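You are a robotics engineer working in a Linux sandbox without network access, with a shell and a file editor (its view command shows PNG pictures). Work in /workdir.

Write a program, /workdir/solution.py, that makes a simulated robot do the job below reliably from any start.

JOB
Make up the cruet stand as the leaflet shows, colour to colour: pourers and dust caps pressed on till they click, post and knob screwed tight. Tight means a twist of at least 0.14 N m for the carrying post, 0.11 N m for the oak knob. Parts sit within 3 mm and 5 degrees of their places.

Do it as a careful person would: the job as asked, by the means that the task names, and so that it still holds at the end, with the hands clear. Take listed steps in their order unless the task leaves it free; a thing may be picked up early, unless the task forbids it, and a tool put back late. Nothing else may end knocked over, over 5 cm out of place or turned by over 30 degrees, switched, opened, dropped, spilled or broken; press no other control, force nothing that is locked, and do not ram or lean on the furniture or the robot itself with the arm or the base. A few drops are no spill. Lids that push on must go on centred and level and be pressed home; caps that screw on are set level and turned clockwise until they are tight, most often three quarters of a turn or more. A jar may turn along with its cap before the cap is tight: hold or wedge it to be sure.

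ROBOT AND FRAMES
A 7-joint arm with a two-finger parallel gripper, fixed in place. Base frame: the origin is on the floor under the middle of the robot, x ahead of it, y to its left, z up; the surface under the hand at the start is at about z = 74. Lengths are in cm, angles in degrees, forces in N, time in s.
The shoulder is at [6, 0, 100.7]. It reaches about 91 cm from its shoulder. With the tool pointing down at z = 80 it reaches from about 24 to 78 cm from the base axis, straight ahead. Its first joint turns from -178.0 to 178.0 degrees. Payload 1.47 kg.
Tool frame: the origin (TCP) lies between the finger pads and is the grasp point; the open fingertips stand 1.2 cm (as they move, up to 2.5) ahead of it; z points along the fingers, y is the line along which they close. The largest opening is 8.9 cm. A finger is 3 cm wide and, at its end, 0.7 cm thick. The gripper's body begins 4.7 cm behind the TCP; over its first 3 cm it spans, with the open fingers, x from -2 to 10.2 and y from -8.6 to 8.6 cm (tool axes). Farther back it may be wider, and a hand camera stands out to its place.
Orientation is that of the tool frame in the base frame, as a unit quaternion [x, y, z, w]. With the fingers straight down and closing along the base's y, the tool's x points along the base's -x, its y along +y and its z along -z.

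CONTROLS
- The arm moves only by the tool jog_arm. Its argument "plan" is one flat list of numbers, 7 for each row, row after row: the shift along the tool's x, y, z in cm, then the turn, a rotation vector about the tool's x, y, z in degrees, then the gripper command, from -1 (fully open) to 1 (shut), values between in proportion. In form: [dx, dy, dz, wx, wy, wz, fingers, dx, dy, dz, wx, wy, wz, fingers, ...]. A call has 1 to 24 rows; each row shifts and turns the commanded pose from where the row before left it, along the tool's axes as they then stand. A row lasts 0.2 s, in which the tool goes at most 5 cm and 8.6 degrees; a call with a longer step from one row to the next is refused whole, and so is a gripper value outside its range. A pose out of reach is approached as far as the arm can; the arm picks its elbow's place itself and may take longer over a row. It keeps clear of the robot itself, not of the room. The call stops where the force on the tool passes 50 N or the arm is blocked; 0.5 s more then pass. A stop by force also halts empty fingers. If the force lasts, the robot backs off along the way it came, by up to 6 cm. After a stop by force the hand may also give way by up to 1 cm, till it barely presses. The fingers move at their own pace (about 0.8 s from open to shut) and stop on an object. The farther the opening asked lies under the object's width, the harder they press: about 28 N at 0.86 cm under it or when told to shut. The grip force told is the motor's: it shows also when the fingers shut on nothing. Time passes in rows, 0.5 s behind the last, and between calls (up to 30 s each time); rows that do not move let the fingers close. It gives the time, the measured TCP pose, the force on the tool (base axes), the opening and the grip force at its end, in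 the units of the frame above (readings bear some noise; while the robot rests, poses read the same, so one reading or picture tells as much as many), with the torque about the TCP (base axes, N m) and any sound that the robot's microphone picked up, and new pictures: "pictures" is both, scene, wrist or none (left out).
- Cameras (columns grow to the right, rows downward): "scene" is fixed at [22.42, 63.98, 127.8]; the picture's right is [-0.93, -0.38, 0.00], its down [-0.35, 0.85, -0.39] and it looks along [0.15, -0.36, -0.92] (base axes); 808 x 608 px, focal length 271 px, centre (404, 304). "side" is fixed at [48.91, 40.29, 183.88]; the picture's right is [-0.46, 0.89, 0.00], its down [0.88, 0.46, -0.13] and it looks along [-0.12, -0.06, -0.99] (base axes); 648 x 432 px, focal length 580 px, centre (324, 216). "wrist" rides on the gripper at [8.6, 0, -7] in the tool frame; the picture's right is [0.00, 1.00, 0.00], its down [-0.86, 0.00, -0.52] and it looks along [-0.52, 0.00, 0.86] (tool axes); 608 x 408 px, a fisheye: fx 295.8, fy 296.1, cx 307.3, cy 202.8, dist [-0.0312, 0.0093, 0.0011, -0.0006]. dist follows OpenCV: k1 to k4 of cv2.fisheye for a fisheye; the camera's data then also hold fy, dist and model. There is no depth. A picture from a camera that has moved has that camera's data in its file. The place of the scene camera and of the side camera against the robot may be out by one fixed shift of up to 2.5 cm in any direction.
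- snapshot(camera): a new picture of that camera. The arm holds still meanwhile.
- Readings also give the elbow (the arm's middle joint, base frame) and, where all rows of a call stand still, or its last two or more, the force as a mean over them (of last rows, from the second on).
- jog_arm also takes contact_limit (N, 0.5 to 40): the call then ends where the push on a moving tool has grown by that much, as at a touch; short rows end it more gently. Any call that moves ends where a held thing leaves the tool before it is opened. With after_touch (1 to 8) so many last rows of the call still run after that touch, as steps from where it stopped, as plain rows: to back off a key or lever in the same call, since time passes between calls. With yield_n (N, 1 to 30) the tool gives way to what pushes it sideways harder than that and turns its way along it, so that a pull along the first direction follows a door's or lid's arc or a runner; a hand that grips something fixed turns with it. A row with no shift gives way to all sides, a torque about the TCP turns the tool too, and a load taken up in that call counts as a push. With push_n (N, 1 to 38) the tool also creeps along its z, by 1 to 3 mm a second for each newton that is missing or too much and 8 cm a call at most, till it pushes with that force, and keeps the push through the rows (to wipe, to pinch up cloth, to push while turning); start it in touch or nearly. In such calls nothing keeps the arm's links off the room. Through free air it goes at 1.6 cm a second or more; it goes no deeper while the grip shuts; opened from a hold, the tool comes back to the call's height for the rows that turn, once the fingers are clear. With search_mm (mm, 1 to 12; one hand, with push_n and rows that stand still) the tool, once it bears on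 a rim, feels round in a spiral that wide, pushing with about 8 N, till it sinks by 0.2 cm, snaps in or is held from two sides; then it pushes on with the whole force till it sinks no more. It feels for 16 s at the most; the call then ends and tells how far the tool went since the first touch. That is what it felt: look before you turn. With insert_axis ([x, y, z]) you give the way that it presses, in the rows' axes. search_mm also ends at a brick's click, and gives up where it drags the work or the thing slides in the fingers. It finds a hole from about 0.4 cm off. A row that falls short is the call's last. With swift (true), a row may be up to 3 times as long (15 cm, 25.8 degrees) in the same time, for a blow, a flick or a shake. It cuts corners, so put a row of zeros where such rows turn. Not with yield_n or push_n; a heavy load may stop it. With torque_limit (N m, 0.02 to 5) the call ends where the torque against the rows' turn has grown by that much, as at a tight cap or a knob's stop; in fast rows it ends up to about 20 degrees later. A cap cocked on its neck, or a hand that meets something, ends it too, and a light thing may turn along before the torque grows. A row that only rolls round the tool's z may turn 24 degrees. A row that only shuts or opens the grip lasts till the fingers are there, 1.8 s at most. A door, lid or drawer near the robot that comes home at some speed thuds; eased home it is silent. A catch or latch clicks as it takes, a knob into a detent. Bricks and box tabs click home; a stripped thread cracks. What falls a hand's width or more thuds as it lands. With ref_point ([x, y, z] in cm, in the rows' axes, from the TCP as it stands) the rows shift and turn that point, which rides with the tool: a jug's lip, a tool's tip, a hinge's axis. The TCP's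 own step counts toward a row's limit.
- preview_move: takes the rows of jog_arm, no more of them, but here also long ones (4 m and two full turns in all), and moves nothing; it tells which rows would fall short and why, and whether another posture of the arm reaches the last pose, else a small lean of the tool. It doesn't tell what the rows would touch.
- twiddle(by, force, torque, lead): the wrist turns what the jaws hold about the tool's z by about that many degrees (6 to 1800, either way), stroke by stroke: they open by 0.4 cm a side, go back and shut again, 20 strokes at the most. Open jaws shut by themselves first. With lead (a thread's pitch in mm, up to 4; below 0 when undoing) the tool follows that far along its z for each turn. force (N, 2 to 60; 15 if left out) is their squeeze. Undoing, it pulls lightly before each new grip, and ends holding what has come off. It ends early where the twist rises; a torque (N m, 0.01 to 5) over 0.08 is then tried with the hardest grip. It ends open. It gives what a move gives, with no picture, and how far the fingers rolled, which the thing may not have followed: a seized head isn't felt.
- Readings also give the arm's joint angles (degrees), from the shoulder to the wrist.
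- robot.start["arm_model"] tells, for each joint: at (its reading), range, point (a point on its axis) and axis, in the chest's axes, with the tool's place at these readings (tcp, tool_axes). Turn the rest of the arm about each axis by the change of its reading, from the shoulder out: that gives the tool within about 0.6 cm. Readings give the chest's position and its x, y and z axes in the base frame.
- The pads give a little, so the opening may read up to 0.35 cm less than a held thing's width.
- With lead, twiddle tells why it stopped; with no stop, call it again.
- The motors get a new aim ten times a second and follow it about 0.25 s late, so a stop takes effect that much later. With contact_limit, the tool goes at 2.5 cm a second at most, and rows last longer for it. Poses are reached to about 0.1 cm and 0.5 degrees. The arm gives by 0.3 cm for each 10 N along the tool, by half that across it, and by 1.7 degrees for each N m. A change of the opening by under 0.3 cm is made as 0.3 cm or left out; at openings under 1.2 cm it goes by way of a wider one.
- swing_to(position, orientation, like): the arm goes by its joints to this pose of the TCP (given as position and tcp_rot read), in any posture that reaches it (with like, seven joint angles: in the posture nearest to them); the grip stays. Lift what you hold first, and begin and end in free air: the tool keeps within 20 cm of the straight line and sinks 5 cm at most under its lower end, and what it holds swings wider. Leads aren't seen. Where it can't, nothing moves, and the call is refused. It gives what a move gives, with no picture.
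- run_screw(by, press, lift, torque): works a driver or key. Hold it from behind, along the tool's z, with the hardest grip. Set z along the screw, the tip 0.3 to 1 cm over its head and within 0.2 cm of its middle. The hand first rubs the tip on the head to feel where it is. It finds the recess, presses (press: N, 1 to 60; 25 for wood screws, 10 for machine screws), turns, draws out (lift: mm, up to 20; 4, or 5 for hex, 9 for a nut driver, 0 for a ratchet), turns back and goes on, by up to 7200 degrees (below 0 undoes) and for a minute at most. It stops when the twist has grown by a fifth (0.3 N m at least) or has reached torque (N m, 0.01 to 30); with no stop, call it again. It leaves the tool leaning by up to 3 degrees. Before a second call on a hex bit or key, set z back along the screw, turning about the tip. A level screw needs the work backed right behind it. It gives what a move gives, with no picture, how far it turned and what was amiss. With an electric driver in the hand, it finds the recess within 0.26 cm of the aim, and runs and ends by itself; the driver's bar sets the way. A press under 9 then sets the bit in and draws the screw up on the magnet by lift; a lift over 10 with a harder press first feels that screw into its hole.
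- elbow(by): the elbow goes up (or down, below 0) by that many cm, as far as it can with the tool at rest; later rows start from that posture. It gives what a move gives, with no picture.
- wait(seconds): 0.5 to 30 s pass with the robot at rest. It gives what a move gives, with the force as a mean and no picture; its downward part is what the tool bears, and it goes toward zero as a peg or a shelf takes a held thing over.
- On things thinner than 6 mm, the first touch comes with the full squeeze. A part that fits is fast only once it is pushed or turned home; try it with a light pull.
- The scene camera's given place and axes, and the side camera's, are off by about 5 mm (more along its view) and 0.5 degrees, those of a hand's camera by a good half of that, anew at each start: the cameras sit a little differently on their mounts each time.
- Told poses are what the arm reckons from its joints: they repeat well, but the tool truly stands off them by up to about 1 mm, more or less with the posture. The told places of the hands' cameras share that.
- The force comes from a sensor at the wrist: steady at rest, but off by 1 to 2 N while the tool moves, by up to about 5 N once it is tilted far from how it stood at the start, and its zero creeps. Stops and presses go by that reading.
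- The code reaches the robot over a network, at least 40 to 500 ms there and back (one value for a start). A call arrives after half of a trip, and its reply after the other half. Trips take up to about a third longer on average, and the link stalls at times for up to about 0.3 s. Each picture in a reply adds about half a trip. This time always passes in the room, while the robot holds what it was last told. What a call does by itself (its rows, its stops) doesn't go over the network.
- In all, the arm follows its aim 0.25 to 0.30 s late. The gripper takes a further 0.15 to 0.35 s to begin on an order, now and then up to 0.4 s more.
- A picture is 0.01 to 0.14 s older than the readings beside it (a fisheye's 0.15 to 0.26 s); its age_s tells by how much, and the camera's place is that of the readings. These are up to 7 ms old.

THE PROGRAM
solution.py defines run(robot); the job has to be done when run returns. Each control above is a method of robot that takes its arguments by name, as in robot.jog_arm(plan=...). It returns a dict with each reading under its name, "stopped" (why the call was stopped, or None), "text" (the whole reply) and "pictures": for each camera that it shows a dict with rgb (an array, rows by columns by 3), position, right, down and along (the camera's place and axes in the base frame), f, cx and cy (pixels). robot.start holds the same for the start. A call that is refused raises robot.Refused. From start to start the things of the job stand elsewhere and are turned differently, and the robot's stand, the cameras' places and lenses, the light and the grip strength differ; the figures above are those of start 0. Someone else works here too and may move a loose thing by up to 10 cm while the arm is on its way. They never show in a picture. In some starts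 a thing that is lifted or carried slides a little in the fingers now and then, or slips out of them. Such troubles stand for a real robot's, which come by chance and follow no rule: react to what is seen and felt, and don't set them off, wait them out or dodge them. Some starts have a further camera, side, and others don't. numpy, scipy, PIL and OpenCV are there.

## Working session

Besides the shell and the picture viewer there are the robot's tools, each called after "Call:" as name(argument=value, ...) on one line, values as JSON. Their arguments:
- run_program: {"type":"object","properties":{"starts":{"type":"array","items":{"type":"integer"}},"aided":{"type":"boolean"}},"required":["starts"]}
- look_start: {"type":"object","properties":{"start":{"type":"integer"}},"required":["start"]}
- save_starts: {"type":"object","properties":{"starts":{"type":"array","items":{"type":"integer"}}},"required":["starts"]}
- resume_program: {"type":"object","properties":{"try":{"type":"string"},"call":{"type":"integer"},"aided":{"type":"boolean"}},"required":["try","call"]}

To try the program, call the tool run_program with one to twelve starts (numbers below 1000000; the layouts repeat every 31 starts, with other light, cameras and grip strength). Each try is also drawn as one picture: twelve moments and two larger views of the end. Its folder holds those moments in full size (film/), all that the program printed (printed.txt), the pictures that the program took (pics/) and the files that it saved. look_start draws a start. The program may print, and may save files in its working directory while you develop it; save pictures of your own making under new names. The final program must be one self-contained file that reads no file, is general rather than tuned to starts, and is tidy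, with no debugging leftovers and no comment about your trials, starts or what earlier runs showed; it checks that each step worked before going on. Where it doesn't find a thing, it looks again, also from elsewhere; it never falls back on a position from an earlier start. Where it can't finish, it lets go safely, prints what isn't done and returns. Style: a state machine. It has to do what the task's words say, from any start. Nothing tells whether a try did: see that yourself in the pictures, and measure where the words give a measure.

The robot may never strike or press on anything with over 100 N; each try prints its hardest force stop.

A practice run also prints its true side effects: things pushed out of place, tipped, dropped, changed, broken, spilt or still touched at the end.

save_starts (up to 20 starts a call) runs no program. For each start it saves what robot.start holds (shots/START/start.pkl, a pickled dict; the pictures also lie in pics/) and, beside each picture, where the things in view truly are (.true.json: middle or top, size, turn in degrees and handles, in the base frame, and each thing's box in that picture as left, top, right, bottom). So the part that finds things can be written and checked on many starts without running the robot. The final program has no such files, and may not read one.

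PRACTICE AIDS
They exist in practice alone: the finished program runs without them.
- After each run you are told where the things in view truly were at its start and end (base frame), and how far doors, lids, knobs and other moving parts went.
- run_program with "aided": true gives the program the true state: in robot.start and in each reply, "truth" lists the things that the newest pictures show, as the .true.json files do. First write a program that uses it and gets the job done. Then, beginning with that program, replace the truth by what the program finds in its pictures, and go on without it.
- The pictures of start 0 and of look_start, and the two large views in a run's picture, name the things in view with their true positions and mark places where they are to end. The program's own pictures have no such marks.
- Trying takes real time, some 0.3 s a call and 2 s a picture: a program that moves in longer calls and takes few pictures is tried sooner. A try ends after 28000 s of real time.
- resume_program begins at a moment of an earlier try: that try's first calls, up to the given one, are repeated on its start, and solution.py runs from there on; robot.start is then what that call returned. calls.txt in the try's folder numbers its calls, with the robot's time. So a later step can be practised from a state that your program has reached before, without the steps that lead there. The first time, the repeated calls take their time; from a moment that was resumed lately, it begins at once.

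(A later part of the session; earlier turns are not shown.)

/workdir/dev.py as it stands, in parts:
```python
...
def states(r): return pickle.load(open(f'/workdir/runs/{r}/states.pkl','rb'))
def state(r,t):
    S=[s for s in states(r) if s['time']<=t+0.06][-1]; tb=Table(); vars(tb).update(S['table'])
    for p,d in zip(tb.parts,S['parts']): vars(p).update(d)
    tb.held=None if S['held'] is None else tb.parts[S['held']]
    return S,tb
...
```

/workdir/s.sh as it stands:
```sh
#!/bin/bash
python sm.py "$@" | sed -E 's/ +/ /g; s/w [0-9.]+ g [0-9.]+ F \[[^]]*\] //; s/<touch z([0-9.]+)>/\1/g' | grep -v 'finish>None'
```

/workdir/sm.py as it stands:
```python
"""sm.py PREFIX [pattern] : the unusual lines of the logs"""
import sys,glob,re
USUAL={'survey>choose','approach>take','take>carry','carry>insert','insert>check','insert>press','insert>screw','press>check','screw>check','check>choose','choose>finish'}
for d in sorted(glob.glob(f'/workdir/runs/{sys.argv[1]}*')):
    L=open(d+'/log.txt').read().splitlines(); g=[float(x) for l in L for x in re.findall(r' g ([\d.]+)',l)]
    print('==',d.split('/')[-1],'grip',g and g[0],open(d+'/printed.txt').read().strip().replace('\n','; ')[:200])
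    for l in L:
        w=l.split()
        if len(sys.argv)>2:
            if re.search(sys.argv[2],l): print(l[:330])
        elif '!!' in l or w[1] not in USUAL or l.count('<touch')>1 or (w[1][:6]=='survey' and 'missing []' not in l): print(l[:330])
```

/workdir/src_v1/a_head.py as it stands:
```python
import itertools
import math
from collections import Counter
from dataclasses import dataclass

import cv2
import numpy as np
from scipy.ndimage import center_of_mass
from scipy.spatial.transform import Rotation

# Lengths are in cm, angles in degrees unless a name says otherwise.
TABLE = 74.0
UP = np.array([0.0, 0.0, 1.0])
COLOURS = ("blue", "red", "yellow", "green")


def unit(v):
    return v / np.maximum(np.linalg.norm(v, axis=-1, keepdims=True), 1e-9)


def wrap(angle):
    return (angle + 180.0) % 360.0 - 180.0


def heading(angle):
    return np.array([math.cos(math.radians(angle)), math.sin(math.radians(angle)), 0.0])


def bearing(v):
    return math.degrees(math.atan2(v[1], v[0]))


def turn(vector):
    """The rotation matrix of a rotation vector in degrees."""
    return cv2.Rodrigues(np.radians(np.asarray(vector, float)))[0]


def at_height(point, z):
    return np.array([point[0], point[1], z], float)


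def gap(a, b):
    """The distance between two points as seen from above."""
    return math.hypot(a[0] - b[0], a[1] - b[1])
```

```bash
cd /workdir; ./s.sh 038 "FORCED|FAKE|slipped>|drag>|take>inspect|park>|Trouble|insert>(carry|park)" | cut -c1-170
```

```text
== 038_start63 grip 27.9 Stopping: cruet (green): too many goes to find it; Not done: cruet (green); Not done: collar (blue); Not done: collar (red); Not done: collar (ye
t0 FORCED-SLIP cruet (green) [-3.76 52.82 78.83] place [ 1.27 53.32 75.2 ]
t292.7 slipped>inspect cruet (green) q3 81 n7 cpu0 foot [-2.24 52.94 74. ] err [-9.56 0.46 -4.5 ] tilt 90 !!
t441.3 search cruet (green) EXC !! Trouble('cruet (green): too many goes to find it') [ 35.24 30.19 107.96 -0.16 35.08] [0.3, 0.2, 0.9] 8.87
== 038_start64 grip 27.6 Stopping: no room to take cap (yellow); Not done: cap (yellow); Not done: knob
t0 FAKE-SLIDE post 0.58
t0 FAKE-SLIDE cruet (green) 0.7
t0 FAKE-SLIDE cruet (red) 0.65
t0 FORCED-SLIP collar (green) [ 7.76 62.46 89.76] place [ 7.79 62.52 86.4 ]
t316.7 slipped>inspect collar (green) q3 20 n7 cpu0 foot [ 7.79 62.52 86.4 ] err [ 0.01 0.18 -0.05] tilt 0
t0 FAKE-SLIDE collar (yellow) 0.66
t0 FORCED-SLIP pourer (blue) [33.53 61.03 80.27] place [16.84 52.75 87.2 ]
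t520.5 slipped>inspect pourer (blue) q3 -6 n7 cpu0 foot [32.36 60.23 74. ] 
t0 FORCED-SLIP cap (yellow) [17.26 62.07 95.46] place [17.19 62.13 93. ]
t641.1 slipped>inspect cap (yellow) q3 11 n7 cpu0 foot [17.19 62.13 93. ] err [ -3.49 -6.53 -16.4 ] tilt 89 !! <thud !! F0.2 z98.46>
t0 FORCED-SLIP cap (green) [17.59 45.62 88.23] place [ 7.79 62.52 93. ]
t667.8 slipped>inspect cap (green) q3 9 n7 cpu0 foot [16.9 45.78 74. ] err [ 6.5 -2.58 0. ] tilt 0 !!
t782.0 drag cap (yellow) EXC !! Trouble('no room to take cap (yellow)') [ 7.11 51.63 101.91 10.18 16.11] [0.0, 0.3, 0.2] 3.31
== 038_start65 grip 27.6 Stopping: pourer (green): too many goes to find it; Not done: pourer (green); Not done: cap (blue); Not done: cap (red); Not done: cap (yellow); 
t0 FORCED-SLIP pourer (green) [41.73 9.24 93.32] place [42.88 13.94 87.2 ]
t585.2 slipped>inspect pourer (green) q3 15 n7 cpu0 foot [42.05 10.66 74. ] err [-23.55 29.34 -76.3 ] tilt 90 !!
t769.5 search pourer (green) EXC !! Trouble('pourer (green): too many goes to find it') [ 41.98 -21.71 108.06 0.39 34.93] [0.1, 0.7, 0.5] 8.85
== 038_start66 grip 28.2 Stopping: collar (green): too many goes to find it; Not done: collar (blue); Not done: collar (red); Not done: collar (yellow); Not done: collar 
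t0 FAKE-SLIDE cruet (green) 0.5
t0 FORCED-SLIP cruet (yellow) [34.9 34.25 77.67] place [34.85 34.19 75.2 ]
t291.0 slipped>inspect cruet (yellow) q3 21 n7 cpu0 foot [34.85 34.19 75.2 ] err [ 0.05 -0.09 -0. ] tilt 0
t424.3 search collar (green) EXC !! Trouble('collar (green): too many goes to find it') [ 47.24 7.81 107.98 -0.01 34.95] [-0.5, 0.3, 0.6] 8.84
== 038_start67 grip 23.5 Stopping: cruet (yellow): too many goes to find it; Not done: cruet (yellow); Not done: cruet (green); Not done: collar (blue); Not done: collar 
t0 FAKE-SLIDE post 0.53
t248.3 insert>carry post q3 14 n114 cpu0 foot [ 1.98 49.01 80.17] err [-0.1 0.06 -0.67] tilt 1 !! 96.25 96.24 96.25 96.27 96.28 96.33 96.32 96.33 96.36 96.34 96.36 96.35 
t442.1 insert>park post q3 18 n128 cpu0 foot [ 2.1 49.15 80.2 ] err [-0.07 0.34 -0.9 ] tilt 1 !! 96.41 96.44 96.45 96.46 96.46 96.48 96.5 96.49 96.52 96.5 96.51 96.53 96.
t452.4 park>inspect post q3 4 n4 cpu0 foot [43.61 55.3 74. ] err [0.09 0.6 0. ] tilt 0 !! 93.4
t0 FAKE-SLIDE cruet (red) 0.52
t0 FORCED-SLIP cruet (yellow) [-2.14 35.63 77.92] place [-2.01 43.97 75.2 ]
t693.7 slipped>inspect cruet (yellow) q3 126 n7 cpu0 foot [-1.72 36.1 74. ] err [10.22 -0.2 -4.5 ] tilt 90 !!
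t895.8 search cruet (yellow) EXC !! Trouble('cruet (yellow): too many goes to find it') [ 32.44 32.6 107.96 0. 34.99] [-0.3, 0.5, -0.2] 8.88
== 038_start68 grip 24.0 Stopping: pourer (red): too many goes to grip it; Not done: pourer (blue); Not done: pourer (red); Not done: pourer (yellow); Not done: cap (blue
t0 FAKE-SLIDE pourer (green) 0.43
t0 FORCED-SLIP pourer (red) [ 3.99 53.62 91.01] place [-1.35 48.59 87.2 ]
t455.4 slipped>inspect pourer (red) q3 32 n7 cpu0 foot [ 2.87 52.62 74. ] err [ 0.23 -0.02 2.8 ] tilt 0 !!
t479.2 take>inspect pourer (red) q3 24 n4 cpu0 82.85
t507.1 take>inspect pourer (red) q3 32 n4 cpu0 82.84
t534.6 take>inspect pourer (red) q3 37 n4 cpu0 82.82
t564.2 take>inspect pourer (red) q3 4 n4 cpu0 82.88
t592.0 take>inspect pourer (red) q3 12 n4 cpu0 82.82
t619.6 take>inspect pourer (red) q3 18 n4 cpu0 82.83
t647.6 take>inspect pourer (red) q3 24 n4 cpu0 82.85
t675.7 take>inspect pourer (red) q3 31 n4 cpu0 82.84
t703.6 take pourer (red) EXC !! Trouble('pourer (red): too many goes to grip it') [ 3.06 52.74 90.85 89.98 -0.11] [0.2, 0.1, 0.3] 3.39 82.86
== 038_start69 grip 28.1 Stopping: collar (blue): too many goes to find it; Not done: collar (blue); Not done: collar (red); Not done: collar (green); Not done: pourer (b
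t0 FAKE-SLIDE post 0.87
t239.0 insert>carry post q3 7 n122 cpu0 foot [54.15 12.61 80.16] err [ 0.07 0.03 -1.06] tilt 1 !! 96.33 96.31 96.35 96.35 96.36 96.38 96.37 96.38 96.39 96.4 96.42 96.44 9
t412.4 insert>park post q3 7 n128 cpu0 foot [54.22 12.62 80.23] err [ 0.04 0.01 -1.13] tilt 1 !! 96.54 96.54 96.55 96.54 96.55 96.54 96.57 96.56 96.56 96.58 96.58 96.58 9
t420.1 park>inspect post q3 18 n4 cpu0 foot [49.67 30.66 74. ] err [0.03 0.14 0. ] tilt 0 93.37
t0 FORCED-SLIP collar (yellow) [55.45 -9.12 86.45] place [59.5 17.22 86.4 ]
t724.6 slipped>inspect collar (yellow) q3 -9 n7 cpu0 foot [56.09 -7.74 74. ] err [-0.69 -0.96 -0.05] tilt 0 !!
t0 FORCED-SLIP collar (blue) [57.05 6.27 92.23] place [58.71 7.79 86.4 ]
t788.6 slipped>inspect collar (blue) q3 -0 n7 cpu0 foot [57.56 6.72 74. ] err [ 1.94 10.48 12.35] tilt 0 !!
t931.6 search collar (blue) EXC !! Trouble('collar (blue): too many goes to find it') [ 42.66 -20.33 108.03 -0.3 35.02] [0.0, 0.0, -0.4] 8.89
== 038_start70 grip 27.7 
t0 FAKE-SLIDE post 0.58
t0 FORCED-SLIP cruet (blue) [16.8 44.2 77.89] place [16.73 44.3 75.2 ]
t296.7 slipped>inspect cruet (blue) q3 105 n7 cpu0 foot [16.73 44.3 75.2 ] err [-0.13 -0. -0. ] tilt 0
t0 FORCED-SLIP collar (yellow) [16.84 53.72 89.78] place [16.72 53.72 86.4 ]
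t344.9 slipped>inspect collar (yellow) q3 3 n7 cpu0 foot [16.72 53.72 86.4 ] err [ 0.08 -0.02 -0.05] tilt 0
t0 FAKE-SLIDE pourer (red) 0.76
t0 FAKE-SLIDE cap (yellow) 0.73
t789.9 insert>carry cap (yellow) q3 30 n104 cpu0 foot [16.77 53.34 96.44] err [ 0.03 -0.04 -0.74] tilt 0 !! 96.19 96.21 96.2 96.21 96.19 96.19 96.19 96.23 96.21 96.21 96.
t958.9 insert>park cap (yellow) q3 31 n108 cpu0 foot [16.83 53.39 96.35] err [-0.03 0. -0.75] tilt 0 !! 96.18 96.18 96.2 96.22 96.21 96.2 96.17 96.2 96.18 96.2 96.22 96.2
t968.6 park>inspect cap (yellow) q3 18 n4 cpu0 foot [38.04 40.98 74. ] err [0.06 0.02 0. ] tilt 0 77.03
t0 FORCED-SLIP cap (blue) [20.39 45.06 94.93] place [16.66 44.33 93. ]
t1069.7 slipped>inspect cap (blue) q3 14 n7 cpu0 foot [19.52 43.79 74. ] 
t0 FORCED-SLIP knob [12.03 49.02 97.97] place [11.98 49.03 96. ]
t1150.3 slipped>inspect knob q3 56 n7 cpu0 foot [11.98 49.03 96. ] 
```

```bash
cd /workdir; grep -v "cruet\|post" runs/038_start66/log.txt | cut -c1-200 | head -8; head -3 runs/038_start66/log.txt | cut -c1-250; cat > tmp/x2.py <<'E'
from dev import *
r='038_start66'
for S in states(r):
    print(S['time'],S['next'],[None if d['foot'] is None else d['foot'][:2].round(1).tolist() for d in S['parts'][5:9]]) if S['next'] in('choose',) else 0
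S,tb=state(r,1e9)
print([(str(p),p.foot) for p in tb.parts[9:]])
E
./p tmp/x2.py | cut -c1-700
```

```text
t42.7 survey>choose None q3 -71 n16 cpu8 fix [ 0.38  0.    0.28 -0.21 -0.2  -0.15] base [  34.81   40.84 -134.26] missing ['collar (green)']
t42.7 choose>search collar (green) q3 -71 n0 cpu0 
t65.5 search>choose collar (green) q3 -13 n8 cpu1 
t65.5 choose>search collar (green) q3 -13 n0 cpu0 
t83.9 search>choose collar (green) q3 3 n8 cpu1 
t334.0 choose>search collar (green) q3 31 n0 cpu0 
t351.2 search>choose collar (green) q3 -20 n8 cpu1 
t351.2 choose>search collar (green) q3 -20 n0 cpu0 
t42.7 survey>choose None q3 -71 n16 cpu8 fix [ 0.38  0.    0.28 -0.21 -0.2  -0.15] base [  34.81   40.84 -134.26] missing ['collar (green)']
t42.7 choose>search collar (green) q3 -71 n0 cpu0 
t65.5 search>choose collar (green) q3 -13 n8 cpu1 
42.7 choose [[58.3, 23.2], [43.7, 9.2], [53.4, 6.9], None]
65.5 choose [[58.3, 23.2], [43.7, 9.2], [53.4, 6.9], None]
83.9 choose [[58.3, 23.2], [43.7, 9.2], [53.4, 6.9], None]
215.4 choose [[58.3, 23.2], [43.7, 9.2], [53.4, 6.9], None]
239.4 choose [[58.3, 23.2], [43.7, 9.2], [53.4, 6.9], None]
266.1 choose [[58.3, 23.2], [43.7, 9.2], [53.4, 6.9], None]
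305.6 choose [[58.3, 23.2], [43.7, 9.2], [53.4, 6.9], None]
334.0 choose [[58.3, 23.2], [43.7, 9.2], [53.4, 6.9], None]
351.2 choose [[58.3, 23.2], [43.7, 9.2], [53.4, 6.9], None]
370.2 choose [[58.3, 23.2], [43.7, 9.1], [53.4, 6.9], None]
388.1 choose [[58.3, 23.2], [43.7, 9.1], [53.4, 6.9], None]
406.9 choose [[58.3, 23.2], [43.7, 9.1], [53.4, 6.9], None]
424.3 choose [[58.3, 23.2], [43.7, 9.1], [53.4, 6.9], None]
[('pourer (blue)', array([62.60061575, 31.93169705, 75.4       ])), ('pourer (red)', array([55.29262917, 37.18463262, 75.4       ])), ('pourer (yellow)', array([66.25460905, 29.30522926, 75.4       ])), ('pourer (green)', array([58.94662246, 34.55816483, 75.4       ])), ('cap (blue)', array([39.02516639, 14.15680984, 74.        ])), ('cap (red)', array([21.2645253 , 31.65670008, 74.        ])), ('cap (yellow)', array([78.33945598, 23.44183235, 74.        ])), ('cap (green)', array([44.16808682, 24.089874  , 74.        ])), ('knob', array([37.32263528, 21.89766984, 74.        ]))]
```

```bash
cd /workdir && ls && wc -l src/* && cat build.sh && cat src/a_head.py src/b_vision.py
```

```text
bias.py
build.sh
cal.py
dbg.py
dev.py
dims.py
drops.py
ed.py
exp1.py
exp_drop.py
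fix0.npy
fix3.npy
fixes.pkl
held.py
hook_drop.py
hook_slip.py
leaf.py
lib0.py
maps.pkl
mkfix.py
offline.py
p
pics
resume.py
runs
s.sh
shots
sm.py
solution.py
src
src_v1
st2.py
start0
stats.py
t1.py
t2.py
t3.py
t4.py
tmp
tools.py
   62 src/a_head.py
  198 src/b_vision.py
  257 src/c_parts.py
  143 src/d_room.py
  196 src/e_table.py
  116 src/f_arm.py
  192 src/g_grip.py
  482 src/h_job.py
 1646 total
#!/bin/bash
cd /workdir; cat src/[a-z]_*.py $1 > solution.py; python -c "import ast;ast.parse(open('/workdir/solution.py').read())"; wc -l solution.py
import itertools
import math
from collections import Counter
from contextlib import suppress
from dataclasses import dataclass, replace

import cv2
import numpy as np
from scipy.ndimage import center_of_mass
from scipy.spatial.transform import Rotation

# Lengths are in cm, angles in degrees unless a name says otherwise.
TABLE = 74.0
UP = np.array([0.0, 0.0, 1.0])
COLOURS = ("blue", "red", "yellow", "green")


class Trouble(Exception):
    """The job can't go on."""


class Stuck(Trouble):
    """The arm didn't get to a pose."""


class Slipped(Exception):
    """The part is no longer in the fingers as it was taken."""


def unit(v):
    return v / np.maximum(np.linalg.norm(v, axis=-1, keepdims=True), 1e-9)


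def wrap(angle):
    return (angle + 180.0) % 360.0 - 180.0


def heading(angle):
    return np.array([math.cos(math.radians(angle)), math.sin(math.radians(angle)), 0.0])


def bearing(v):
    return math.degrees(math.atan2(v[1], v[0]))


def turn(vector):
    """The rotation matrix of a rotation vector in degrees."""
    return cv2.Rodrigues(np.radians(np.asarray(vector, float)))[0]


def tipped(tilt, yaw):
    """The axes of something that is tilted from upright towards a bearing."""
    return turn(tilt * heading(yaw + 90))


def at_height(point, z):
    return np.array([point[0], point[1], z], float)


def gap(a, b):
    """The distance between two points as seen from above."""
    return math.hypot(a[0] - b[0], a[1] - b[1])


# ---------------------------------------------------------------- pictures

# Hue at which a tint begins, is full, begins to fade and ends; least saturation.
TINTS = {
    "red": ((-24, -14, 11, 19), 0.38),
    "wood": ((12, 21, 35, 40), 0.26),
    "yellow": ((30, 35, 56, 66), 0.38),
    "green": ((66, 82, 135, 155), 0.24),
    "blue": ((190, 205, 240, 255), 0.28),
}


class View:
    """A picture of the hand camera, balanced so that the table is white."""

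    def __init__(self, picture, fix=np.zeros(6)):
        self.told_axes = np.array([picture[k] for k in ("right", "down", "along")], float).T
        self.told_origin = np.array(picture["position"], float)
        self.focal = np.array([picture["f"], picture.get("fy", picture["f"])], float)
        self.centre = np.array([picture["cx"], picture["cy"]], float)
        self.dist = picture.get("dist") if picture.get("model") == "fisheye" else None
        self.correct(fix)
        rgb = np.asarray(picture["rgb"], np.float32)[..., :3]
        some = rgb[::4, ::4].reshape(-1, 3)
        high, low = some.max(1), some.min(1)
        pale = some[(high > 90) & (high < 252) & (high - low < 0.27 * high)]
        if len(pale) > 200:
            white = np.median(pale[pale.max(1) >= np.percentile(pale.max(1), 30)], axis=0)
        else:
            white = np.full(3, 200, np.float32)
        self.rgb = cv2.GaussianBlur(rgb / white, (0, 0), 0.6)
        hue, self.saturation, self.value = cv2.split(cv2.cvtColor(self.rgb, cv2.COLOR_RGB2HSV))
        self.hue = (hue + 60) % 360 - 60
        self.maps = {}

    def correct(self, fix):
        """Applies the camera's shift and turn on its mount."""
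        self.origin = self.told_origin + self.told_axes @ fix[:3]
        self.axes = self.told_axes @ turn(fix[3:])

    def _bend(self, angle):
        k, s = self.dist, angle * angle
        return 1 + s * (k[0] + s * (k[1] + s * (k[2] + s * k[3])))

    def project(self, points):
        d = (points - self.origin) @ self.axes
        if self.dist is None:
            return self.centre + self.focal * d[..., :2] / np.maximum(d[..., 2:], 1e-3)
        off = np.maximum(np.hypot(d[..., :1], d[..., 1:2]), 1e-9)
        angle = np.minimum(np.arctan2(off, d[..., 2:]), 1.7)
        return self.centre + self.focal * d[..., :2] * angle * self._bend(angle) / off

    def ray(self, pixels):
        flat = (np.asarray(pixels, float) - self.centre) / self.focal
        if self.dist is None:
            return unit(np.concatenate([flat, np.ones_like(flat[..., :1])], -1)) @ self.axes.T
        angle = bent = np.linalg.norm(flat, axis=-1, keepdims=True)
        for _ in range(5):
            angle = bent / self._bend(angle)
        return np.concatenate([unit(flat) * np.sin(angle), np.cos(angle)], -1) @ self.axes.T

    def hit(self, pixels, z):
        """Where the pixels' rays meet the level z; far away for rays that don't."""
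        d = self.ray(pixels)
        return self.origin + d * (self.origin[2] - z) / np.maximum(-d[..., 2:], 1e-3)

    def scale(self, point):
        """Pixels for each cm at a point."""
        return self.focal[0] / np.linalg.norm(point - self.origin)

    def tint(self, name):
        """The saturation of the pixels that have this hue."""
        if name not in self.maps:
            a, b, c, d = TINTS[name][0]
            window = np.clip(np.minimum((self.hue - a) / (b - a), (d - self.hue) / (d - c)), 0, 1)
            self.maps[name] = self.saturation * window * np.clip((self.value - 0.08) / 0.08, 0, 1)
        return self.maps[name]

    @staticmethod
    def read(image, pixels):
        """Values at an array of pixels with two leading axes; NaN outside the picture."""
        pixels = pixels.astype(np.float32)
        return cv2.remap(image, pixels[..., 0], pixels[..., 1], cv2.INTER_LINEAR, borderValue=(math.nan,) * 3)


class Shape:
    """A round part, by its profile of (radius, height) corners, anticlockwise.

    A profile of two corners is a painted band on a larger body.
    """

    def __init__(self, *profile, count=48):
        self.profile = np.array(profile, float)
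        self.painted = len(profile) == 2
        self.middle = self.profile[:, 1].mean()
        self.radius = self.profile[:, 0].max()
        self.around = np.linspace(-math.pi, math.pi, count, endpoint=False)

    def _covered(self, marks, eye):
        """Which marks have the solid itself before or behind them."""
        angle, r, z = marks[:, :3].T
        points = np.stack([r * np.cos(angle), r * np.sin(angle), z], 1)[:, None]
        sight = points + np.arange(-3, 3, 0.2)[:, None] * unit(points - eye)
        radius = np.interp(sight[..., 2], self.profile[:, 1], self.profile[:, 0], 0, 0)
        return np.any(np.hypot(sight[..., 0], sight[..., 1]) < radius - 0.12, 1)

    def outline(self, eye):
        """Points of the outline seen from eye, with their tangents and outward directions."""
        distance, towards = math.hypot(eye[0], eye[1]), math.atan2(eye[1], eye[0])
        corners, marks = self.profile, []
        steps = np.roll(corners, -1, 0) - corners
        along = unit(steps)
        normal = along[:, ::-1] * [1, -1]
        offset = normal[:, 1] * (eye[2] - corners[:, 1]) - normal[:, 0] * corners[:, 0]
        facing = normal[:, :1] * distance * np.cos(self.around) + offset[:, None] > 0
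        for i, (r, z) in enumerate(corners):
            if self.painted:
                rim, out = facing[0], -along[i]
            else:
                rim, out = facing[i] != facing[i - 1], normal[i] + normal[i - 1]
            if r > 0 and (self.painted or np.dot(along[i], normal[i - 1]) < 0):
                marks += [(a, r, z, 1, 0, 0, *out) for a in self.around[rim]]
            if abs(offset[i]) < abs(normal[i, 0]) * distance and not (self.painted and i) and normal[i, 0] > 0:
                edge = math.acos(-offset[i] / (normal[i, 0] * distance))
                length = np.linalg.norm(steps[i]) * math.sin(math.atan2(distance, abs(eye[2] - z)))
                count = round(length / self.radius * len(self.around) / (2 * math.pi))
                for share, a in itertools.product((np.arange(count) + 0.5) / max(count, 1), (edge, -edge)):
                    marks.append((a, *(corners[i] + share * steps[i]), 0, *along[i], *normal[i]))
        m = np.array(marks).reshape(-1, 8)
        if corners[0, 0] == 0:
            m = m[~self._covered(m, np.array([distance, 0, eye[2]]))]
        c, s = np.cos(m[:, 0] + towards), np.sin(m[:, 0] + towards)
        return (np.stack([m[:, 1] * c, m[:, 1] * s, m[:, 2]], 1),
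                np.stack([m[:, 4] * c - m[:, 3] * s, m[:, 4] * s + m[:, 3] * c, m[:, 5]], 1),
                np.stack([m[:, 6] * c, m[:, 6] * s, m[:, 7]], 1))


def find_edges(view, shape, tint, origin, axes, reach):
    """Looks across a shape's outline for where its tint ends.

    Gives the outline's points (in the shape's frame), their normals in the picture,
    the edges found, and for each whether it is a true edge.
    """
    points, tangents, outward = shape.outline((view.origin - origin) @ axes)
    if not len(points):
        return points, np.zeros((0, 2)), np.zeros((0, 2)), np.zeros(0, bool)
    nudged = np.stack([points, points + 0.01 * tangents, points + 0.01 * outward])
    pixels, ahead, beyond = view.project(nudged @ axes.T + origin)
    normals = unit((ahead - pixels)[:, ::-1] * [1, -1])
    normals *= np.where(np.sum(normals * (beyond - pixels), 1) < 0, -1, 1)[:, None]

    def across(image, offsets):
        return view.read(image, pixels[:, None] + offsets[..., None] * normals[:, None])

    offsets = np.arange(-reach - 1, reach + 1.1, 0.5)
    values = across(view.tint(tint), offsets)
    fall = np.nan_to_num(values[:, :-4] - values[:, 4:])
    best = np.argmax(fall * np.exp(-0.5 * (offsets[2:-2] / (1.3 * reach)) ** 2), 1)
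    rows, least = np.arange(len(points)), TINTS[tint][1]
    true = (fall[rows, best] > 0.3 * least) & (values[rows, best] > 0.8 * least)
    # The tint tells which edge it is; the plain colours tell where it lies.
    near = offsets[best + 2, None] + np.arange(-2.5, 3.1, 0.5)
    colours = np.nan_to_num(across(view.rgb, near))
    change = colours[:, 3:] - colours[:, :-3]
    steep = np.einsum("nkc,nc->nk", change, colours[:, 9] - colours[:, 2])
    weight = np.maximum(steep - 0.6 * steep.max(1, keepdims=True), 1e-9)
    shift = np.sum(weight * (near[:, :-3] + 0.75), 1) / weight.sum(1)
    return points, normals, pixels + shift[:, None] * normals, true


def settle(scene, start, spread, reaches=(6, 3, 2)):
    """Fits parameters so that the outlines of scene(parameters) lie on the edges in the pictures.

    scene gives a list of (view, shape, tint, origin, axes); spread tells how far each parameter
    may be from its start. Returns the parameters and, for each outline, the share that was found.
    """
    start, spread = np.array(start, float), np.array(spread, float)
    values, free = start.copy(), np.flatnonzero(spread)

    def misses(trial):
        return [np.sum((view.project(e[0] @ axes.T + origin) - e[2]) * e[1], 1)
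                for (view, _, _, origin, axes), e in zip(scene(trial), edges)]

    for reach in reaches:
        edges = [find_edges(*item, reach) for item in scene(values)]
        true = np.concatenate([e[3] for e in edges])
        miss = np.concatenate(misses(values))
        slope = np.stack([(np.concatenate(misses(values + 0.01 * np.eye(len(values))[i])) - miss) / 0.01
                          for i in free], 1) * spread[free]
        step, drift = np.zeros(len(free)), ((values - start)[free] / spread[free])
        for width in np.geomspace(reach, max(0.5, reach / 5), 5):
            weight = 0.5 * true / (1 + ((miss + slope @ step) / width) ** 2) ** 2
            step = -np.linalg.solve(slope.T * weight @ slope + np.eye(len(free)), slope.T * weight @ miss + drift)
        values[free] += step * spread[free]
    found = [np.sum(e[3] * np.exp(-(m / 1.2) ** 2)) / max(len(m), 1) for m, e in zip(misses(values), edges)]
    return values, np.array(found)
```

```bash
cd /workdir && cat src/c_parts.py src/d_room.py
```

```text
# ---------------------------------------------------------------- the parts

BASE_TOP = TABLE + 2.9
WELLS = {"blue": (4.7, -4.7, 0), "red": (-4.7, -4.7, 0), "yellow": (4.7, 4.7, 0), "green": (-4.7, 4.7, 0)}
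RING = Shape((3.39, 0), (2.84, 0))
LEVEL = np.eye(3)
LEAFLET_SLOPE = math.tan(math.radians(30))


@dataclass(frozen=True)
class Kind:
    """A sort of part. Heights are of its foot, or counted up from its foot."""

    name: str
    rest: float            # where it waits
    entry: float           # where it first meets the stand
    seat: float            # where it ends
    hold: float            # the fingertips when it is gripped upright
    waist: float           # the middle of what is gripped
    width: float           # between the fingers
    body: tuple            # cylinders (radius, top) that cover it
    shape: Shape = None    # its coloured or wooden piece, as far as it shows when it waits
    area: tuple = None     # least and most of that piece that a camera sees, in cm2
    likeness: float = 0    # least share of that piece's outline to believe in it
    whole: Shape = None    # all of that piece
    tilts: tuple = (0,)    # at which it comes to rest after a fall
    torque: float = 0      # N m to screw it home
    lead: float = 0        # of its thread, in mm
    turns: float = 0       # that its thread takes
    clicks: bool = False

    @property
    def length(self):
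        return self.body[-1][1]

    @property
    def balls(self):
        """Balls (height, radius) along its axis that cover it."""
        bottoms = [0] + [top for _, top in self.body]
        return [(height, radius) for (radius, top), bottom in zip(self.body, bottoms)
                for height in np.linspace(min(bottom + radius, top), top, math.ceil((top - bottom) / 2) + 1)]

    def foot_height(self, tilt):
        """Of its foot over what it rests on at this tilt."""
        return {0: 0, 180: self.length}.get(abs(tilt), self.width / 2 - self.waist * math.cos(math.radians(tilt)))


POST = Kind("post", rest=74.5, entry=78.2, seat=76.8, hold=16.5, waist=17.7, width=2.27,
            body=((1.2, 19.0), (0.3, 20.4)), torque=0.2, lead=1.0, turns=4)
CRUET = Kind("cruet", rest=TABLE, entry=76.9, seat=75.2, hold=11.7, waist=12.7, width=2.27,
             body=((2.45, 11.0), (1.3, 13.8)), shape=Shape((2.41, 4.0), (2.42, 7.87)), area=(2, 70), likeness=0.45)
COLLAR = Kind("collar", rest=TABLE, entry=89.0, seat=86.4, hold=0.05, waist=0.6, width=3.94, body=((2.0, 1.1),),
              shape=Shape((1.27, 0.1), (1.97, 0.15), (2.02, 1.1), (1.25, 1.1)), area=(4, 16), likeness=0.6)
POURER = Kind("pourer", rest=75.4, entry=89.0, seat=87.2, hold=1.8, waist=2.35, width=2.6,
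              body=((1.3, 3.3), (0.45, 7.2)), shape=Shape((0, 2.0), (1.28, 2.0), (1.28, 2.85), (0, 2.85)),
              area=(0.8, 9), likeness=0.35, tilts=(0, 90), clicks=True,
              whole=Shape((0, 0), (0.72, 0), (0.87, 0.4), (0.87, 1.8), (1.28, 1.81), (1.28, 2.85), (0, 2.85)))
CAP = Kind("cap", rest=TABLE, entry=94.4, seat=93.0, hold=0.5, waist=0.9, width=1.47, body=((0.75, 1.8),),
           shape=Shape((0, 0), (0.71, 0), (0.74, 1.62), (0.55, 1.82), (0, 1.82), count=32),
           area=(1.1, 4.5), likeness=0.65, tilts=(0, 90, 180), clicks=True)
KNOB = Kind("knob", rest=TABLE, entry=97.2, seat=96.0, hold=1.4, waist=2.87, width=3.82, body=((1.9, 4.33),),
            shape=Shape((0, 0), (1.08, 0), (1.08, 1.4), (1.69, 2.03), (1.92, 2.87), (1.72, 3.78), (0.96, 4.12), (0, 4.33)),
            area=(7, 19), likeness=0.6, tilts=(0, 71, 180), torque=0.16, lead=0.7, turns=6)
RACK = {"red": 0.0, "green": 4.5, "blue": 9.0, "yellow": 13.5, None: 18.8}


@dataclass(eq=False)
class Part:
    """One part; its colour is that of the well it belongs to."""

    kind: Kind
    colour: str = None
    foot: np.ndarray = None
    tilt: float = 0.0
    yaw: float = 0.0       # the bearing towards which it is tilted
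    astray: bool = False   # it was dropped or put down, and may rest any way round
    fitted: bool = False

    def __str__(self):
        return f"{self.kind.name} ({self.colour})" if self.colour else self.kind.name

    @property
    def tint(self):
        return "wood" if self.kind in (COLLAR, KNOB) else self.colour

    @property
    def shape(self):
        return self.kind.whole if self.astray and self.kind.whole else self.kind.shape

    @property
    def lies(self):
        return 45 < abs(self.tilt) < 135

    @property
    def racked(self):
        return self.kind.rest > TABLE and not self.astray

    @property
    def raised(self):
        """Whether it rests in the rack or on the stand rather than on the table."""
        return self.foot[2] - self.kind.foot_height(self.tilt) > TABLE + 0.3

    @property
    def lift(self):
        """How far it has to rise to be clear."""
        return 3.3 if self.raised else 2.0

    @property
    def up(self):
        return tipped(self.tilt, self.yaw)[:, 2]

    @property
    def waist(self):
        return self.foot + self.kind.waist * self.up

    def at(self, foot, tilt=0.0, yaw=0.0):
        """The same part, thought of as being there."""
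        return replace(self, foot=foot, tilt=tilt, yaw=yaw)

    def adopt(self, other):
        self.foot, self.tilt, self.yaw = other.foot, other.tilt, other.yaw

    def item(self, view):
        return view, self.shape, self.tint, self.foot, tipped(self.tilt, self.yaw)

    def blocks(self):
        if not self.tilt:
            return [block(self.foot, radius, self.foot[2] + top) for radius, top in self.kind.body]
        centres = [(self.foot + height * self.up, radius) for height, radius in self.kind.balls]
        return [block(centre, radius, centre[2] + radius) for centre, radius in centres]


def plan_grid(x, y, z):
    return np.stack([*np.meshgrid(x, y, indexing="ij"), np.full((len(x), len(y)), z)], -1)


def spot_base(view):
    """Looks for the four coloured rings; gives x, y and turn of the base, or None."""
    grid = plan_grid(np.arange(-60, 90, 0.4), np.arange(-75, 90, 0.4), BASE_TOP)
    pixels = view.project(grid)
    radius = np.hypot(*np.mgrid[-13:14, -13:14]) * 0.4
    ring, beside = abs(radius - 3.1) < 0.45, (abs(radius - 3.1) > 0.9) & (radius < 5.2)
    kernel = np.float32(ring / ring.sum() - beside / beside.sum())
    likeness = {}
    for colour in COLOURS:
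        tinted = np.clip(np.nan_to_num(view.read(view.tint(colour), pixels)) / TINTS[colour][1] * 2 - 0.7, 0, 1)
        likeness[colour] = np.clip(cv2.dilate(cv2.filter2D(tinted, -1, kernel), np.ones((3, 3))), 0, None) ** 0.5
    best, found = 0.47, None
    for yaw in range(-180, 180, 5):
        score = sum(np.roll(likeness[c], -np.round(turn(yaw * UP) @ WELLS[c] / 0.4).astype(int)[:2], (0, 1))
                    for c in COLOURS) / 4
        if score.max() > best:
            best, found = score.max(), np.array([*grid[np.unravel_index(score.argmax(), score.shape)][:2], yaw])
    return found


def rings(view, base):
    return [(view, RING, c, at_height(base, BASE_TOP) + turn(base[2] * UP) @ WELLS[c], LEVEL) for c in COLOURS]


def calibrate(views, base):
    """Finds the base and how the camera sits on its mount, from several views of the rings."""
    def scene(values):
        for view in views:
            view.correct(values[3:])
        return [item for view in views for item in rings(view, values[:3])]

    values, found = settle(scene, [*base, 0, 0, 0, 0, 0, 0], [1, 1, 3, 0.3, 0.3, 0.6, 0.3, 0.3, 0.3], (9, 6, 4, 2, 2))
    return values[:3], values[3:], found


def shows_right_end(cap, view):
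    """From 1, where the end of a cap that faces the camera is open or shut as it should be, to -1."""
    axes = tipped(cap.tilt, cap.yaw)
    facing = unit(view.origin - cap.waist) @ axes[:, 2]
    ring = np.array([heading(angle) for angle in range(0, 360, 45)])
    points = cap.foot + (np.array([0.15 * ring, 0.6 * ring]) + (facing > 0) * cap.kind.length * UP) @ axes.T
    middle, rim = view.read(view.value, view.project(points)).mean(1)
    shut = np.clip(np.nan_to_num(middle / max(rim, 0.01), nan=0.75) / 0.2 - 3.75, -1, 1)
    return shut * np.clip(3 * facing, -1, 1)


def locate(guess, views, spread=0.5, rise=0.0):
    """Fits a part near where it is thought to be; gives it as seen, and the share of its outline in each view."""
    def posed(p):
        return guess.at(p[:3] - guess.kind.waist * tipped(guess.tilt, p[3])[:, 2], guess.tilt, p[3])

    reach = min(max(spread * max(view.scale(guess.foot) for view in views), 3), 10)
    values, found = settle(lambda p: [*map(posed(p).item, views)], [*guess.waist, guess.yaw],
                           [spread, spread, rise, 15 * guess.lies], (reach, 0.6 * reach, 2))
    seen = posed(values)
    if seen.kind is CAP and seen.astray:
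        found *= [0.85 + 0.2 * shows_right_end(seen, view) for view in views]
    return seen, found


def agreement(part, views):
    """How well the two best views show a part here, though each may see it a little aside."""
    fits = [locate(part, [view], 0.2) for view in views]
    return np.mean(sorted(found[0] * math.exp(-gap(seen.waist, part.waist) ** 2) for seen, found in fits)[-2:])


def blobs(part, view):
    """The middle and the area, in pixels, of each patch that has this part's tint."""
    tint = view.tint(part.tint)
    count, labels, boxes, _ = cv2.connectedComponentsWithStats(np.uint8(tint > TINTS[part.tint][1]))
    for label in range(1, count):
        left, top, width, height, area = boxes[label]
        if 12 <= area <= 25000:
            window = np.s_[top:top + height, left:left + width]
            weight = np.float32(labels[window] == label)
            if part.shape.painted:
                weight = np.maximum(weight * tint[window] - 0.8 * np.percentile(tint[window][weight > 0], 95), 0)
            yield np.array(center_of_mass(weight))[::-1] + (left, top), area


def spot(part, view, plausible):
    """All ways in which the picture seems to show this part, as pairs of the part seen and how well it fits."""
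    kind, shape, sightings = part.kind, part.shape, []
    stances = list(itertools.product((TABLE, BASE_TOP), kind.tilts)) if part.astray else [(kind.rest, 0)]
    for (pixel, area), (floor, tilt) in itertools.product(blobs(part, view), stances):
        middle = view.hit(pixel, floor + kind.foot_height(tilt) + shape.middle * math.cos(math.radians(tilt)))
        if shape.painted:
            middle = middle + 0.8 * shape.radius * unit(at_height(middle - view.origin, 0))
        if kind.area[0] < area / view.scale(middle) ** 2 < kind.area[1] and plausible(middle, floor):
            guesses = [part.at(middle - shape.middle * tipped(tilt, yaw)[:, 2], tilt, yaw)
                       for yaw in range(0, 360, 30 if 0 < tilt < 180 else 360)]
            fits = [locate(guess, [view], 0.5 * shape.radius) for guess in guesses]
            sightings += sorted(((seen, found[0]) for seen, found in fits), key=lambda fit: fit[1])[-2:]
    return sightings


def spot_leaflet(views, base):
    """Finds the leaning leaflet by the layout of its print; gives its foot's middle and its bearing."""
    def patches(*boxes):
        return np.array([(aside + a * wide, height + b * high) for aside, height, wide, high in boxes
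                         for a in (-1, 0, 1) for b in (-1, 0, 1)])

    printed = patches((-10, 4.5, 2.7, 2.4), (-10, 4.5, 1.5, 1.5), (10, 4, 1.7, 0.9), (15.3, 19.3, 2.5, 0.8), (-5, 19.3, 1.7, 1))
    blank = patches(*[(aside, 4.4, 2.6, 2.3) for aside in (-16.8, -3.3, 3.4, 16.8)], (-15, 12, 3, 2))
    aside, height = np.vstack([printed, blank]).T
    weights = np.concatenate([np.full(len(printed), 1.0), np.full(len(blank), -1.0)])
    inks = [cv2.GaussianBlur(np.clip((0.65 - view.rgb.min(2)) / 0.25, 0, 1) - 0.5, (0, 0), 2) for view in views]
    best = np.array([bearing(base), 26.0, 0.0])
    for spans, steps in (((60, 19, 32), (4, 1.5, 1.5)), ((4, 2, 2), (1, 0.4, 0.4))):
        angles, depths, shifts = (middle + np.arange(-span, span + 0.1, step) for middle, span, step in zip(best, spans, steps))
        trials, scores = np.array(list(itertools.product(depths, shifts))), []
        for angle in angles:
            out, left = heading(angle), heading(angle + 90)
            sheet = aside[:, None] * left + height[:, None] * (UP + LEAFLET_SLOPE * out)
            points = at_height(base, TABLE) + (trials @ [out, left])[:, None] + sheet
            scores.append(sum(np.nan_to_num(view.read(ink, view.project(points))) for view, ink in zip(views, inks)) @ weights)
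        i, j = np.unravel_index(np.argmax(scores), np.shape(scores))
        best = np.array([angles[i], *trials[j]])
    return at_height(base, TABLE) + best[1:] @ [heading(best[0]), heading(best[0] + 90)], best[0]


# ---------------------------------------------------------------- room to move in
# A pose is (x, y, z, twist, pitch). At twist 0 the camera is on the side away from the
# shoulder; pitch tips the fingers towards the camera's side.

SHOULDER = np.array([6.0, 0.0, 100.7])
UPPER_ARM, FOREARM, STRETCH, FOLD = 29.8, 35.1, 63.9, 17.0
LEAST_PITCH, MOST_PITCH = -41, 71
MAST, MAST_RADIUS = np.array([-10.5, 16.5]), 3.0
MAST_AZIMUTH = 105     # further left, the forearm passes the robot's mast only with the elbow swung right
OPEN = 8.88
FINGERTIP = 2.5        # ahead of the TCP, with the fingers nearly shut
MARGIN = 0.4           # the least room in which to take or fit a part
CAMERA = np.array([8.6, 0.0, -7.0])


def azimuth(points):
    points = np.asarray(points, float)
    return np.degrees(np.arctan2(points[..., 1] - SHOULDER[1], points[..., 0] - SHOULDER[0]))


def pose_at(point, twist=0.0, pitch=0.0):
    return np.array([*point[:3], twist, pitch], float)


def raised(pose, by):
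    return pose + [0, 0, by, 0, 0]


def shifted(poses, by):
    """The poses moved along the table, with the hand turned as before."""
    moved = poses + [*by, 0, 0]
    moved[..., 3] += azimuth(moved) - azimuth(poses)
    return moved


def tool_axes(poses):
    yaw, pitch = np.radians(azimuth(poses) - poses[..., 3]), np.radians(poses[..., 4:5])
    level = np.stack([np.cos(yaw), np.sin(yaw), 0 * yaw], -1)
    return np.stack([level * np.cos(pitch) + UP * np.sin(pitch), np.cross(-UP, level),
                     level * np.sin(pitch) - UP * np.cos(pitch)], -1)


def between(a, b, step):
    """Poses from a (left out) to b, at most step cm and 8 degrees apart."""
    angle = abs(b[3] - a[3]) + abs(b[4] - a[4]) + 1.3 * abs(wrap(azimuth(b) - azimuth(a)))
    count = max(1, math.ceil(np.linalg.norm(b[:3] - a[:3]) / step), math.ceil(angle / 8.0))
    return a + np.outer(np.arange(1, count + 1) / count, b - a)


def hand_balls(width):
    """Balls (x, y, z, radius) in the tool's frame that cover the hand."""
    half = width / 2
    tip = math.sqrt(5.7 ** 2 - (half - 0.8) ** 2) - 3.18
    balls = [(9.2, 0, -7.6, 2.4), (6.3, 0, -10.5, 1.5), (0, 0, -10.5, 3.8), (0, 0, -14.5, 4.6),
             (-4.5, 0, -14.5, 3.0), (0, 0, -20, 4.8), (0, 0, -25, 5.0)]
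    for s in (1, -1):
        balls += [(0, 1.8 * s, -6.9, 2.3), (0, s * (half + 2.4), -5.6, 2.0), (0, s * (half / 2 + 3.6), -9, 1.8),
                  (0, s * (half + 1.0), tip - 3.6, 1.6), (0, s * (half + 0.45), tip - 0.5, 0.55)]
        balls += [(x, s * (half + 0.45), tip - back, 0.55) for x in (-1, 1) for back in (0.5, 1.7)]
    return np.array(balls, float)


def block(centre, radius, top, half=(0, 0), yaw=0):
    """An obstacle: an upright cylinder, or a box with half sides."""
    return (centre[0], centre[1], radius, top, *half, math.cos(math.radians(yaw)), math.sin(math.radians(yaw)))


def distance(blocks, points):
    """From each point to the nearest block."""
    x, y, radius, top, half_x, half_y, c, s = np.array(blocks, np.float32).reshape(-1, 8).T
    points = points.astype(np.float32)
    dx, dy = points[..., :1] - x, points[..., 1:2] - y
    u, v = np.maximum(abs(dx * c + dy * s) - half_x, 0), np.maximum(abs(dy * c - dx * s) - half_y, 0)
    aside, above = np.maximum(np.sqrt(u * u + v * v) - radius, 0), np.maximum(points[..., 2:] - top, 0)
    return np.sqrt(np.min(aside * aside + above * above, -1, initial=1e4))


class Space:
    """Tells how much room the arm has, with its opening and its load, and finds ways."""

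    def __init__(self, blocks, walls, width, load=()):
        self.blocks, self.walls = np.array(blocks), walls
        self.hand = hand_balls(width)
        self.load = np.array(load, float).reshape(-1, 4)

    def room(self, poses):
        """The least clearance at each pose; negative where the pose is out of reach."""
        axes, tcp = tool_axes(poses), poses[:, :3]
        along, out = axes[:, :, 2], at_height(-SHOULDER, 0) + tcp * [1, 1, 0]
        wrist = tcp - 24.7 * along - 7.6 * unit(out - along * np.sum(out * along, 1, keepdims=True))
        span = np.linalg.norm(wrist - SHOULDER, axis=1, keepdims=True)
        line = (wrist - SHOULDER) / span
        part = (span ** 2 + UPPER_ARM ** 2 - FOREARM ** 2) / (2 * span)
        elbow = SHOULDER + part * line + np.sqrt(np.maximum(UPPER_ARM ** 2 - part ** 2, 0)) * unit(UP - line * line[:, 2:])
        balls = np.vstack([self.hand, self.load])
        centres = np.concatenate([tcp[:, None] + balls[:, :3] @ axes.transpose(0, 2, 1),
                                  wrist[:, None] + np.linspace(0, 0.84, 7)[:, None] * (elbow - wrist)[:, None]], 1)
        radii = np.concatenate([balls[:, 3], [6.0] + [5.2] * 6])
        things = np.minimum(distance(self.blocks, centres), self.walls(centres)) - radii
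        table = (centres[..., 2] - radii - TABLE)[:, radii > 1]
        mast = (np.linalg.norm(centres[..., :2] - MAST, axis=2) - MAST_RADIUS - radii)[:, :len(balls) + 1]
        reach = np.column_stack([STRETCH - span, span - FOLD, np.linalg.norm(out, axis=1) - 20,
                                 poses[:, 4] - LEAST_PITCH, MOST_PITCH - poses[:, 4]])
        return np.hstack([things, table, mast, MARGIN + 4 * reach]).min(1)

    def way(self, start, goal, height_cost=0.0, margin=2.0):
        """The corners of a way from start to goal that keeps this margin, except near its ends; or None.

        Where there is no room at the start, it first leads straight up.
        """
        lifts = np.array([raised(start, by) for by in range(9)])
        start = lifts[np.minimum(self.room(lifts), 0).argmax()]
        ends = np.array([start, goal])
        tight = np.maximum(self.room(ends), -2)

        def clear(pairs):
            runs = [between(a, b, 2.0) for a, b in pairs]
            poses = np.vstack(runs)
            from_ends = np.linalg.norm(poses[:, None, :3] - ends[:, :3], axis=2)
            need = np.min(tight + 0.04 * margin ** 2 * from_ends, 1, initial=margin)
            spare = self.room(poses) - need
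            return np.minimum.reduceat(spare, np.cumsum([0] + [len(r) for r in runs[:-1]])) > -0.15

        def cost(a, b):
            length = np.linalg.norm(b[..., :3] - a[..., :3], axis=-1) + 0.5 * abs(b[..., 3] - a[..., 3]) / 8
            return length * (1 + height_cost * ((a[..., 2] + b[..., 2]) / 2 - TABLE))

        sides = []
        for end in ends:
            out, left = heading(azimuth(end)), heading(azimuth(end) + 90)
            levels = [z for z in {end[2], *ends[:, 2], end[2] + 3, end[2] + 8, 101, 107, 115} if z >= end[2]]
            corners = [pose_at(at_height(end[:3] + a * out + b * left, z), *end[3:])
                       for a in (0, 7, -7, -16, -27) for b in (0, 10, -10) for z in levels]
            sides.append(np.array(corners)[clear([(end, c) for c in corners])])
        first, last = sides
        order = np.argsort(cost(start, first)[:, None] + cost(first[:, None], last) + cost(last, goal), axis=None)
        for batch in np.array_split(order, len(order) // 25 + 1):
            pairs = [(first[i // len(last)], last[i % len(last)]) for i in batch]
            for pair in itertools.compress(pairs, clear(pairs) if pairs else ()):
                return [start, *pair, goal]
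        return None
```

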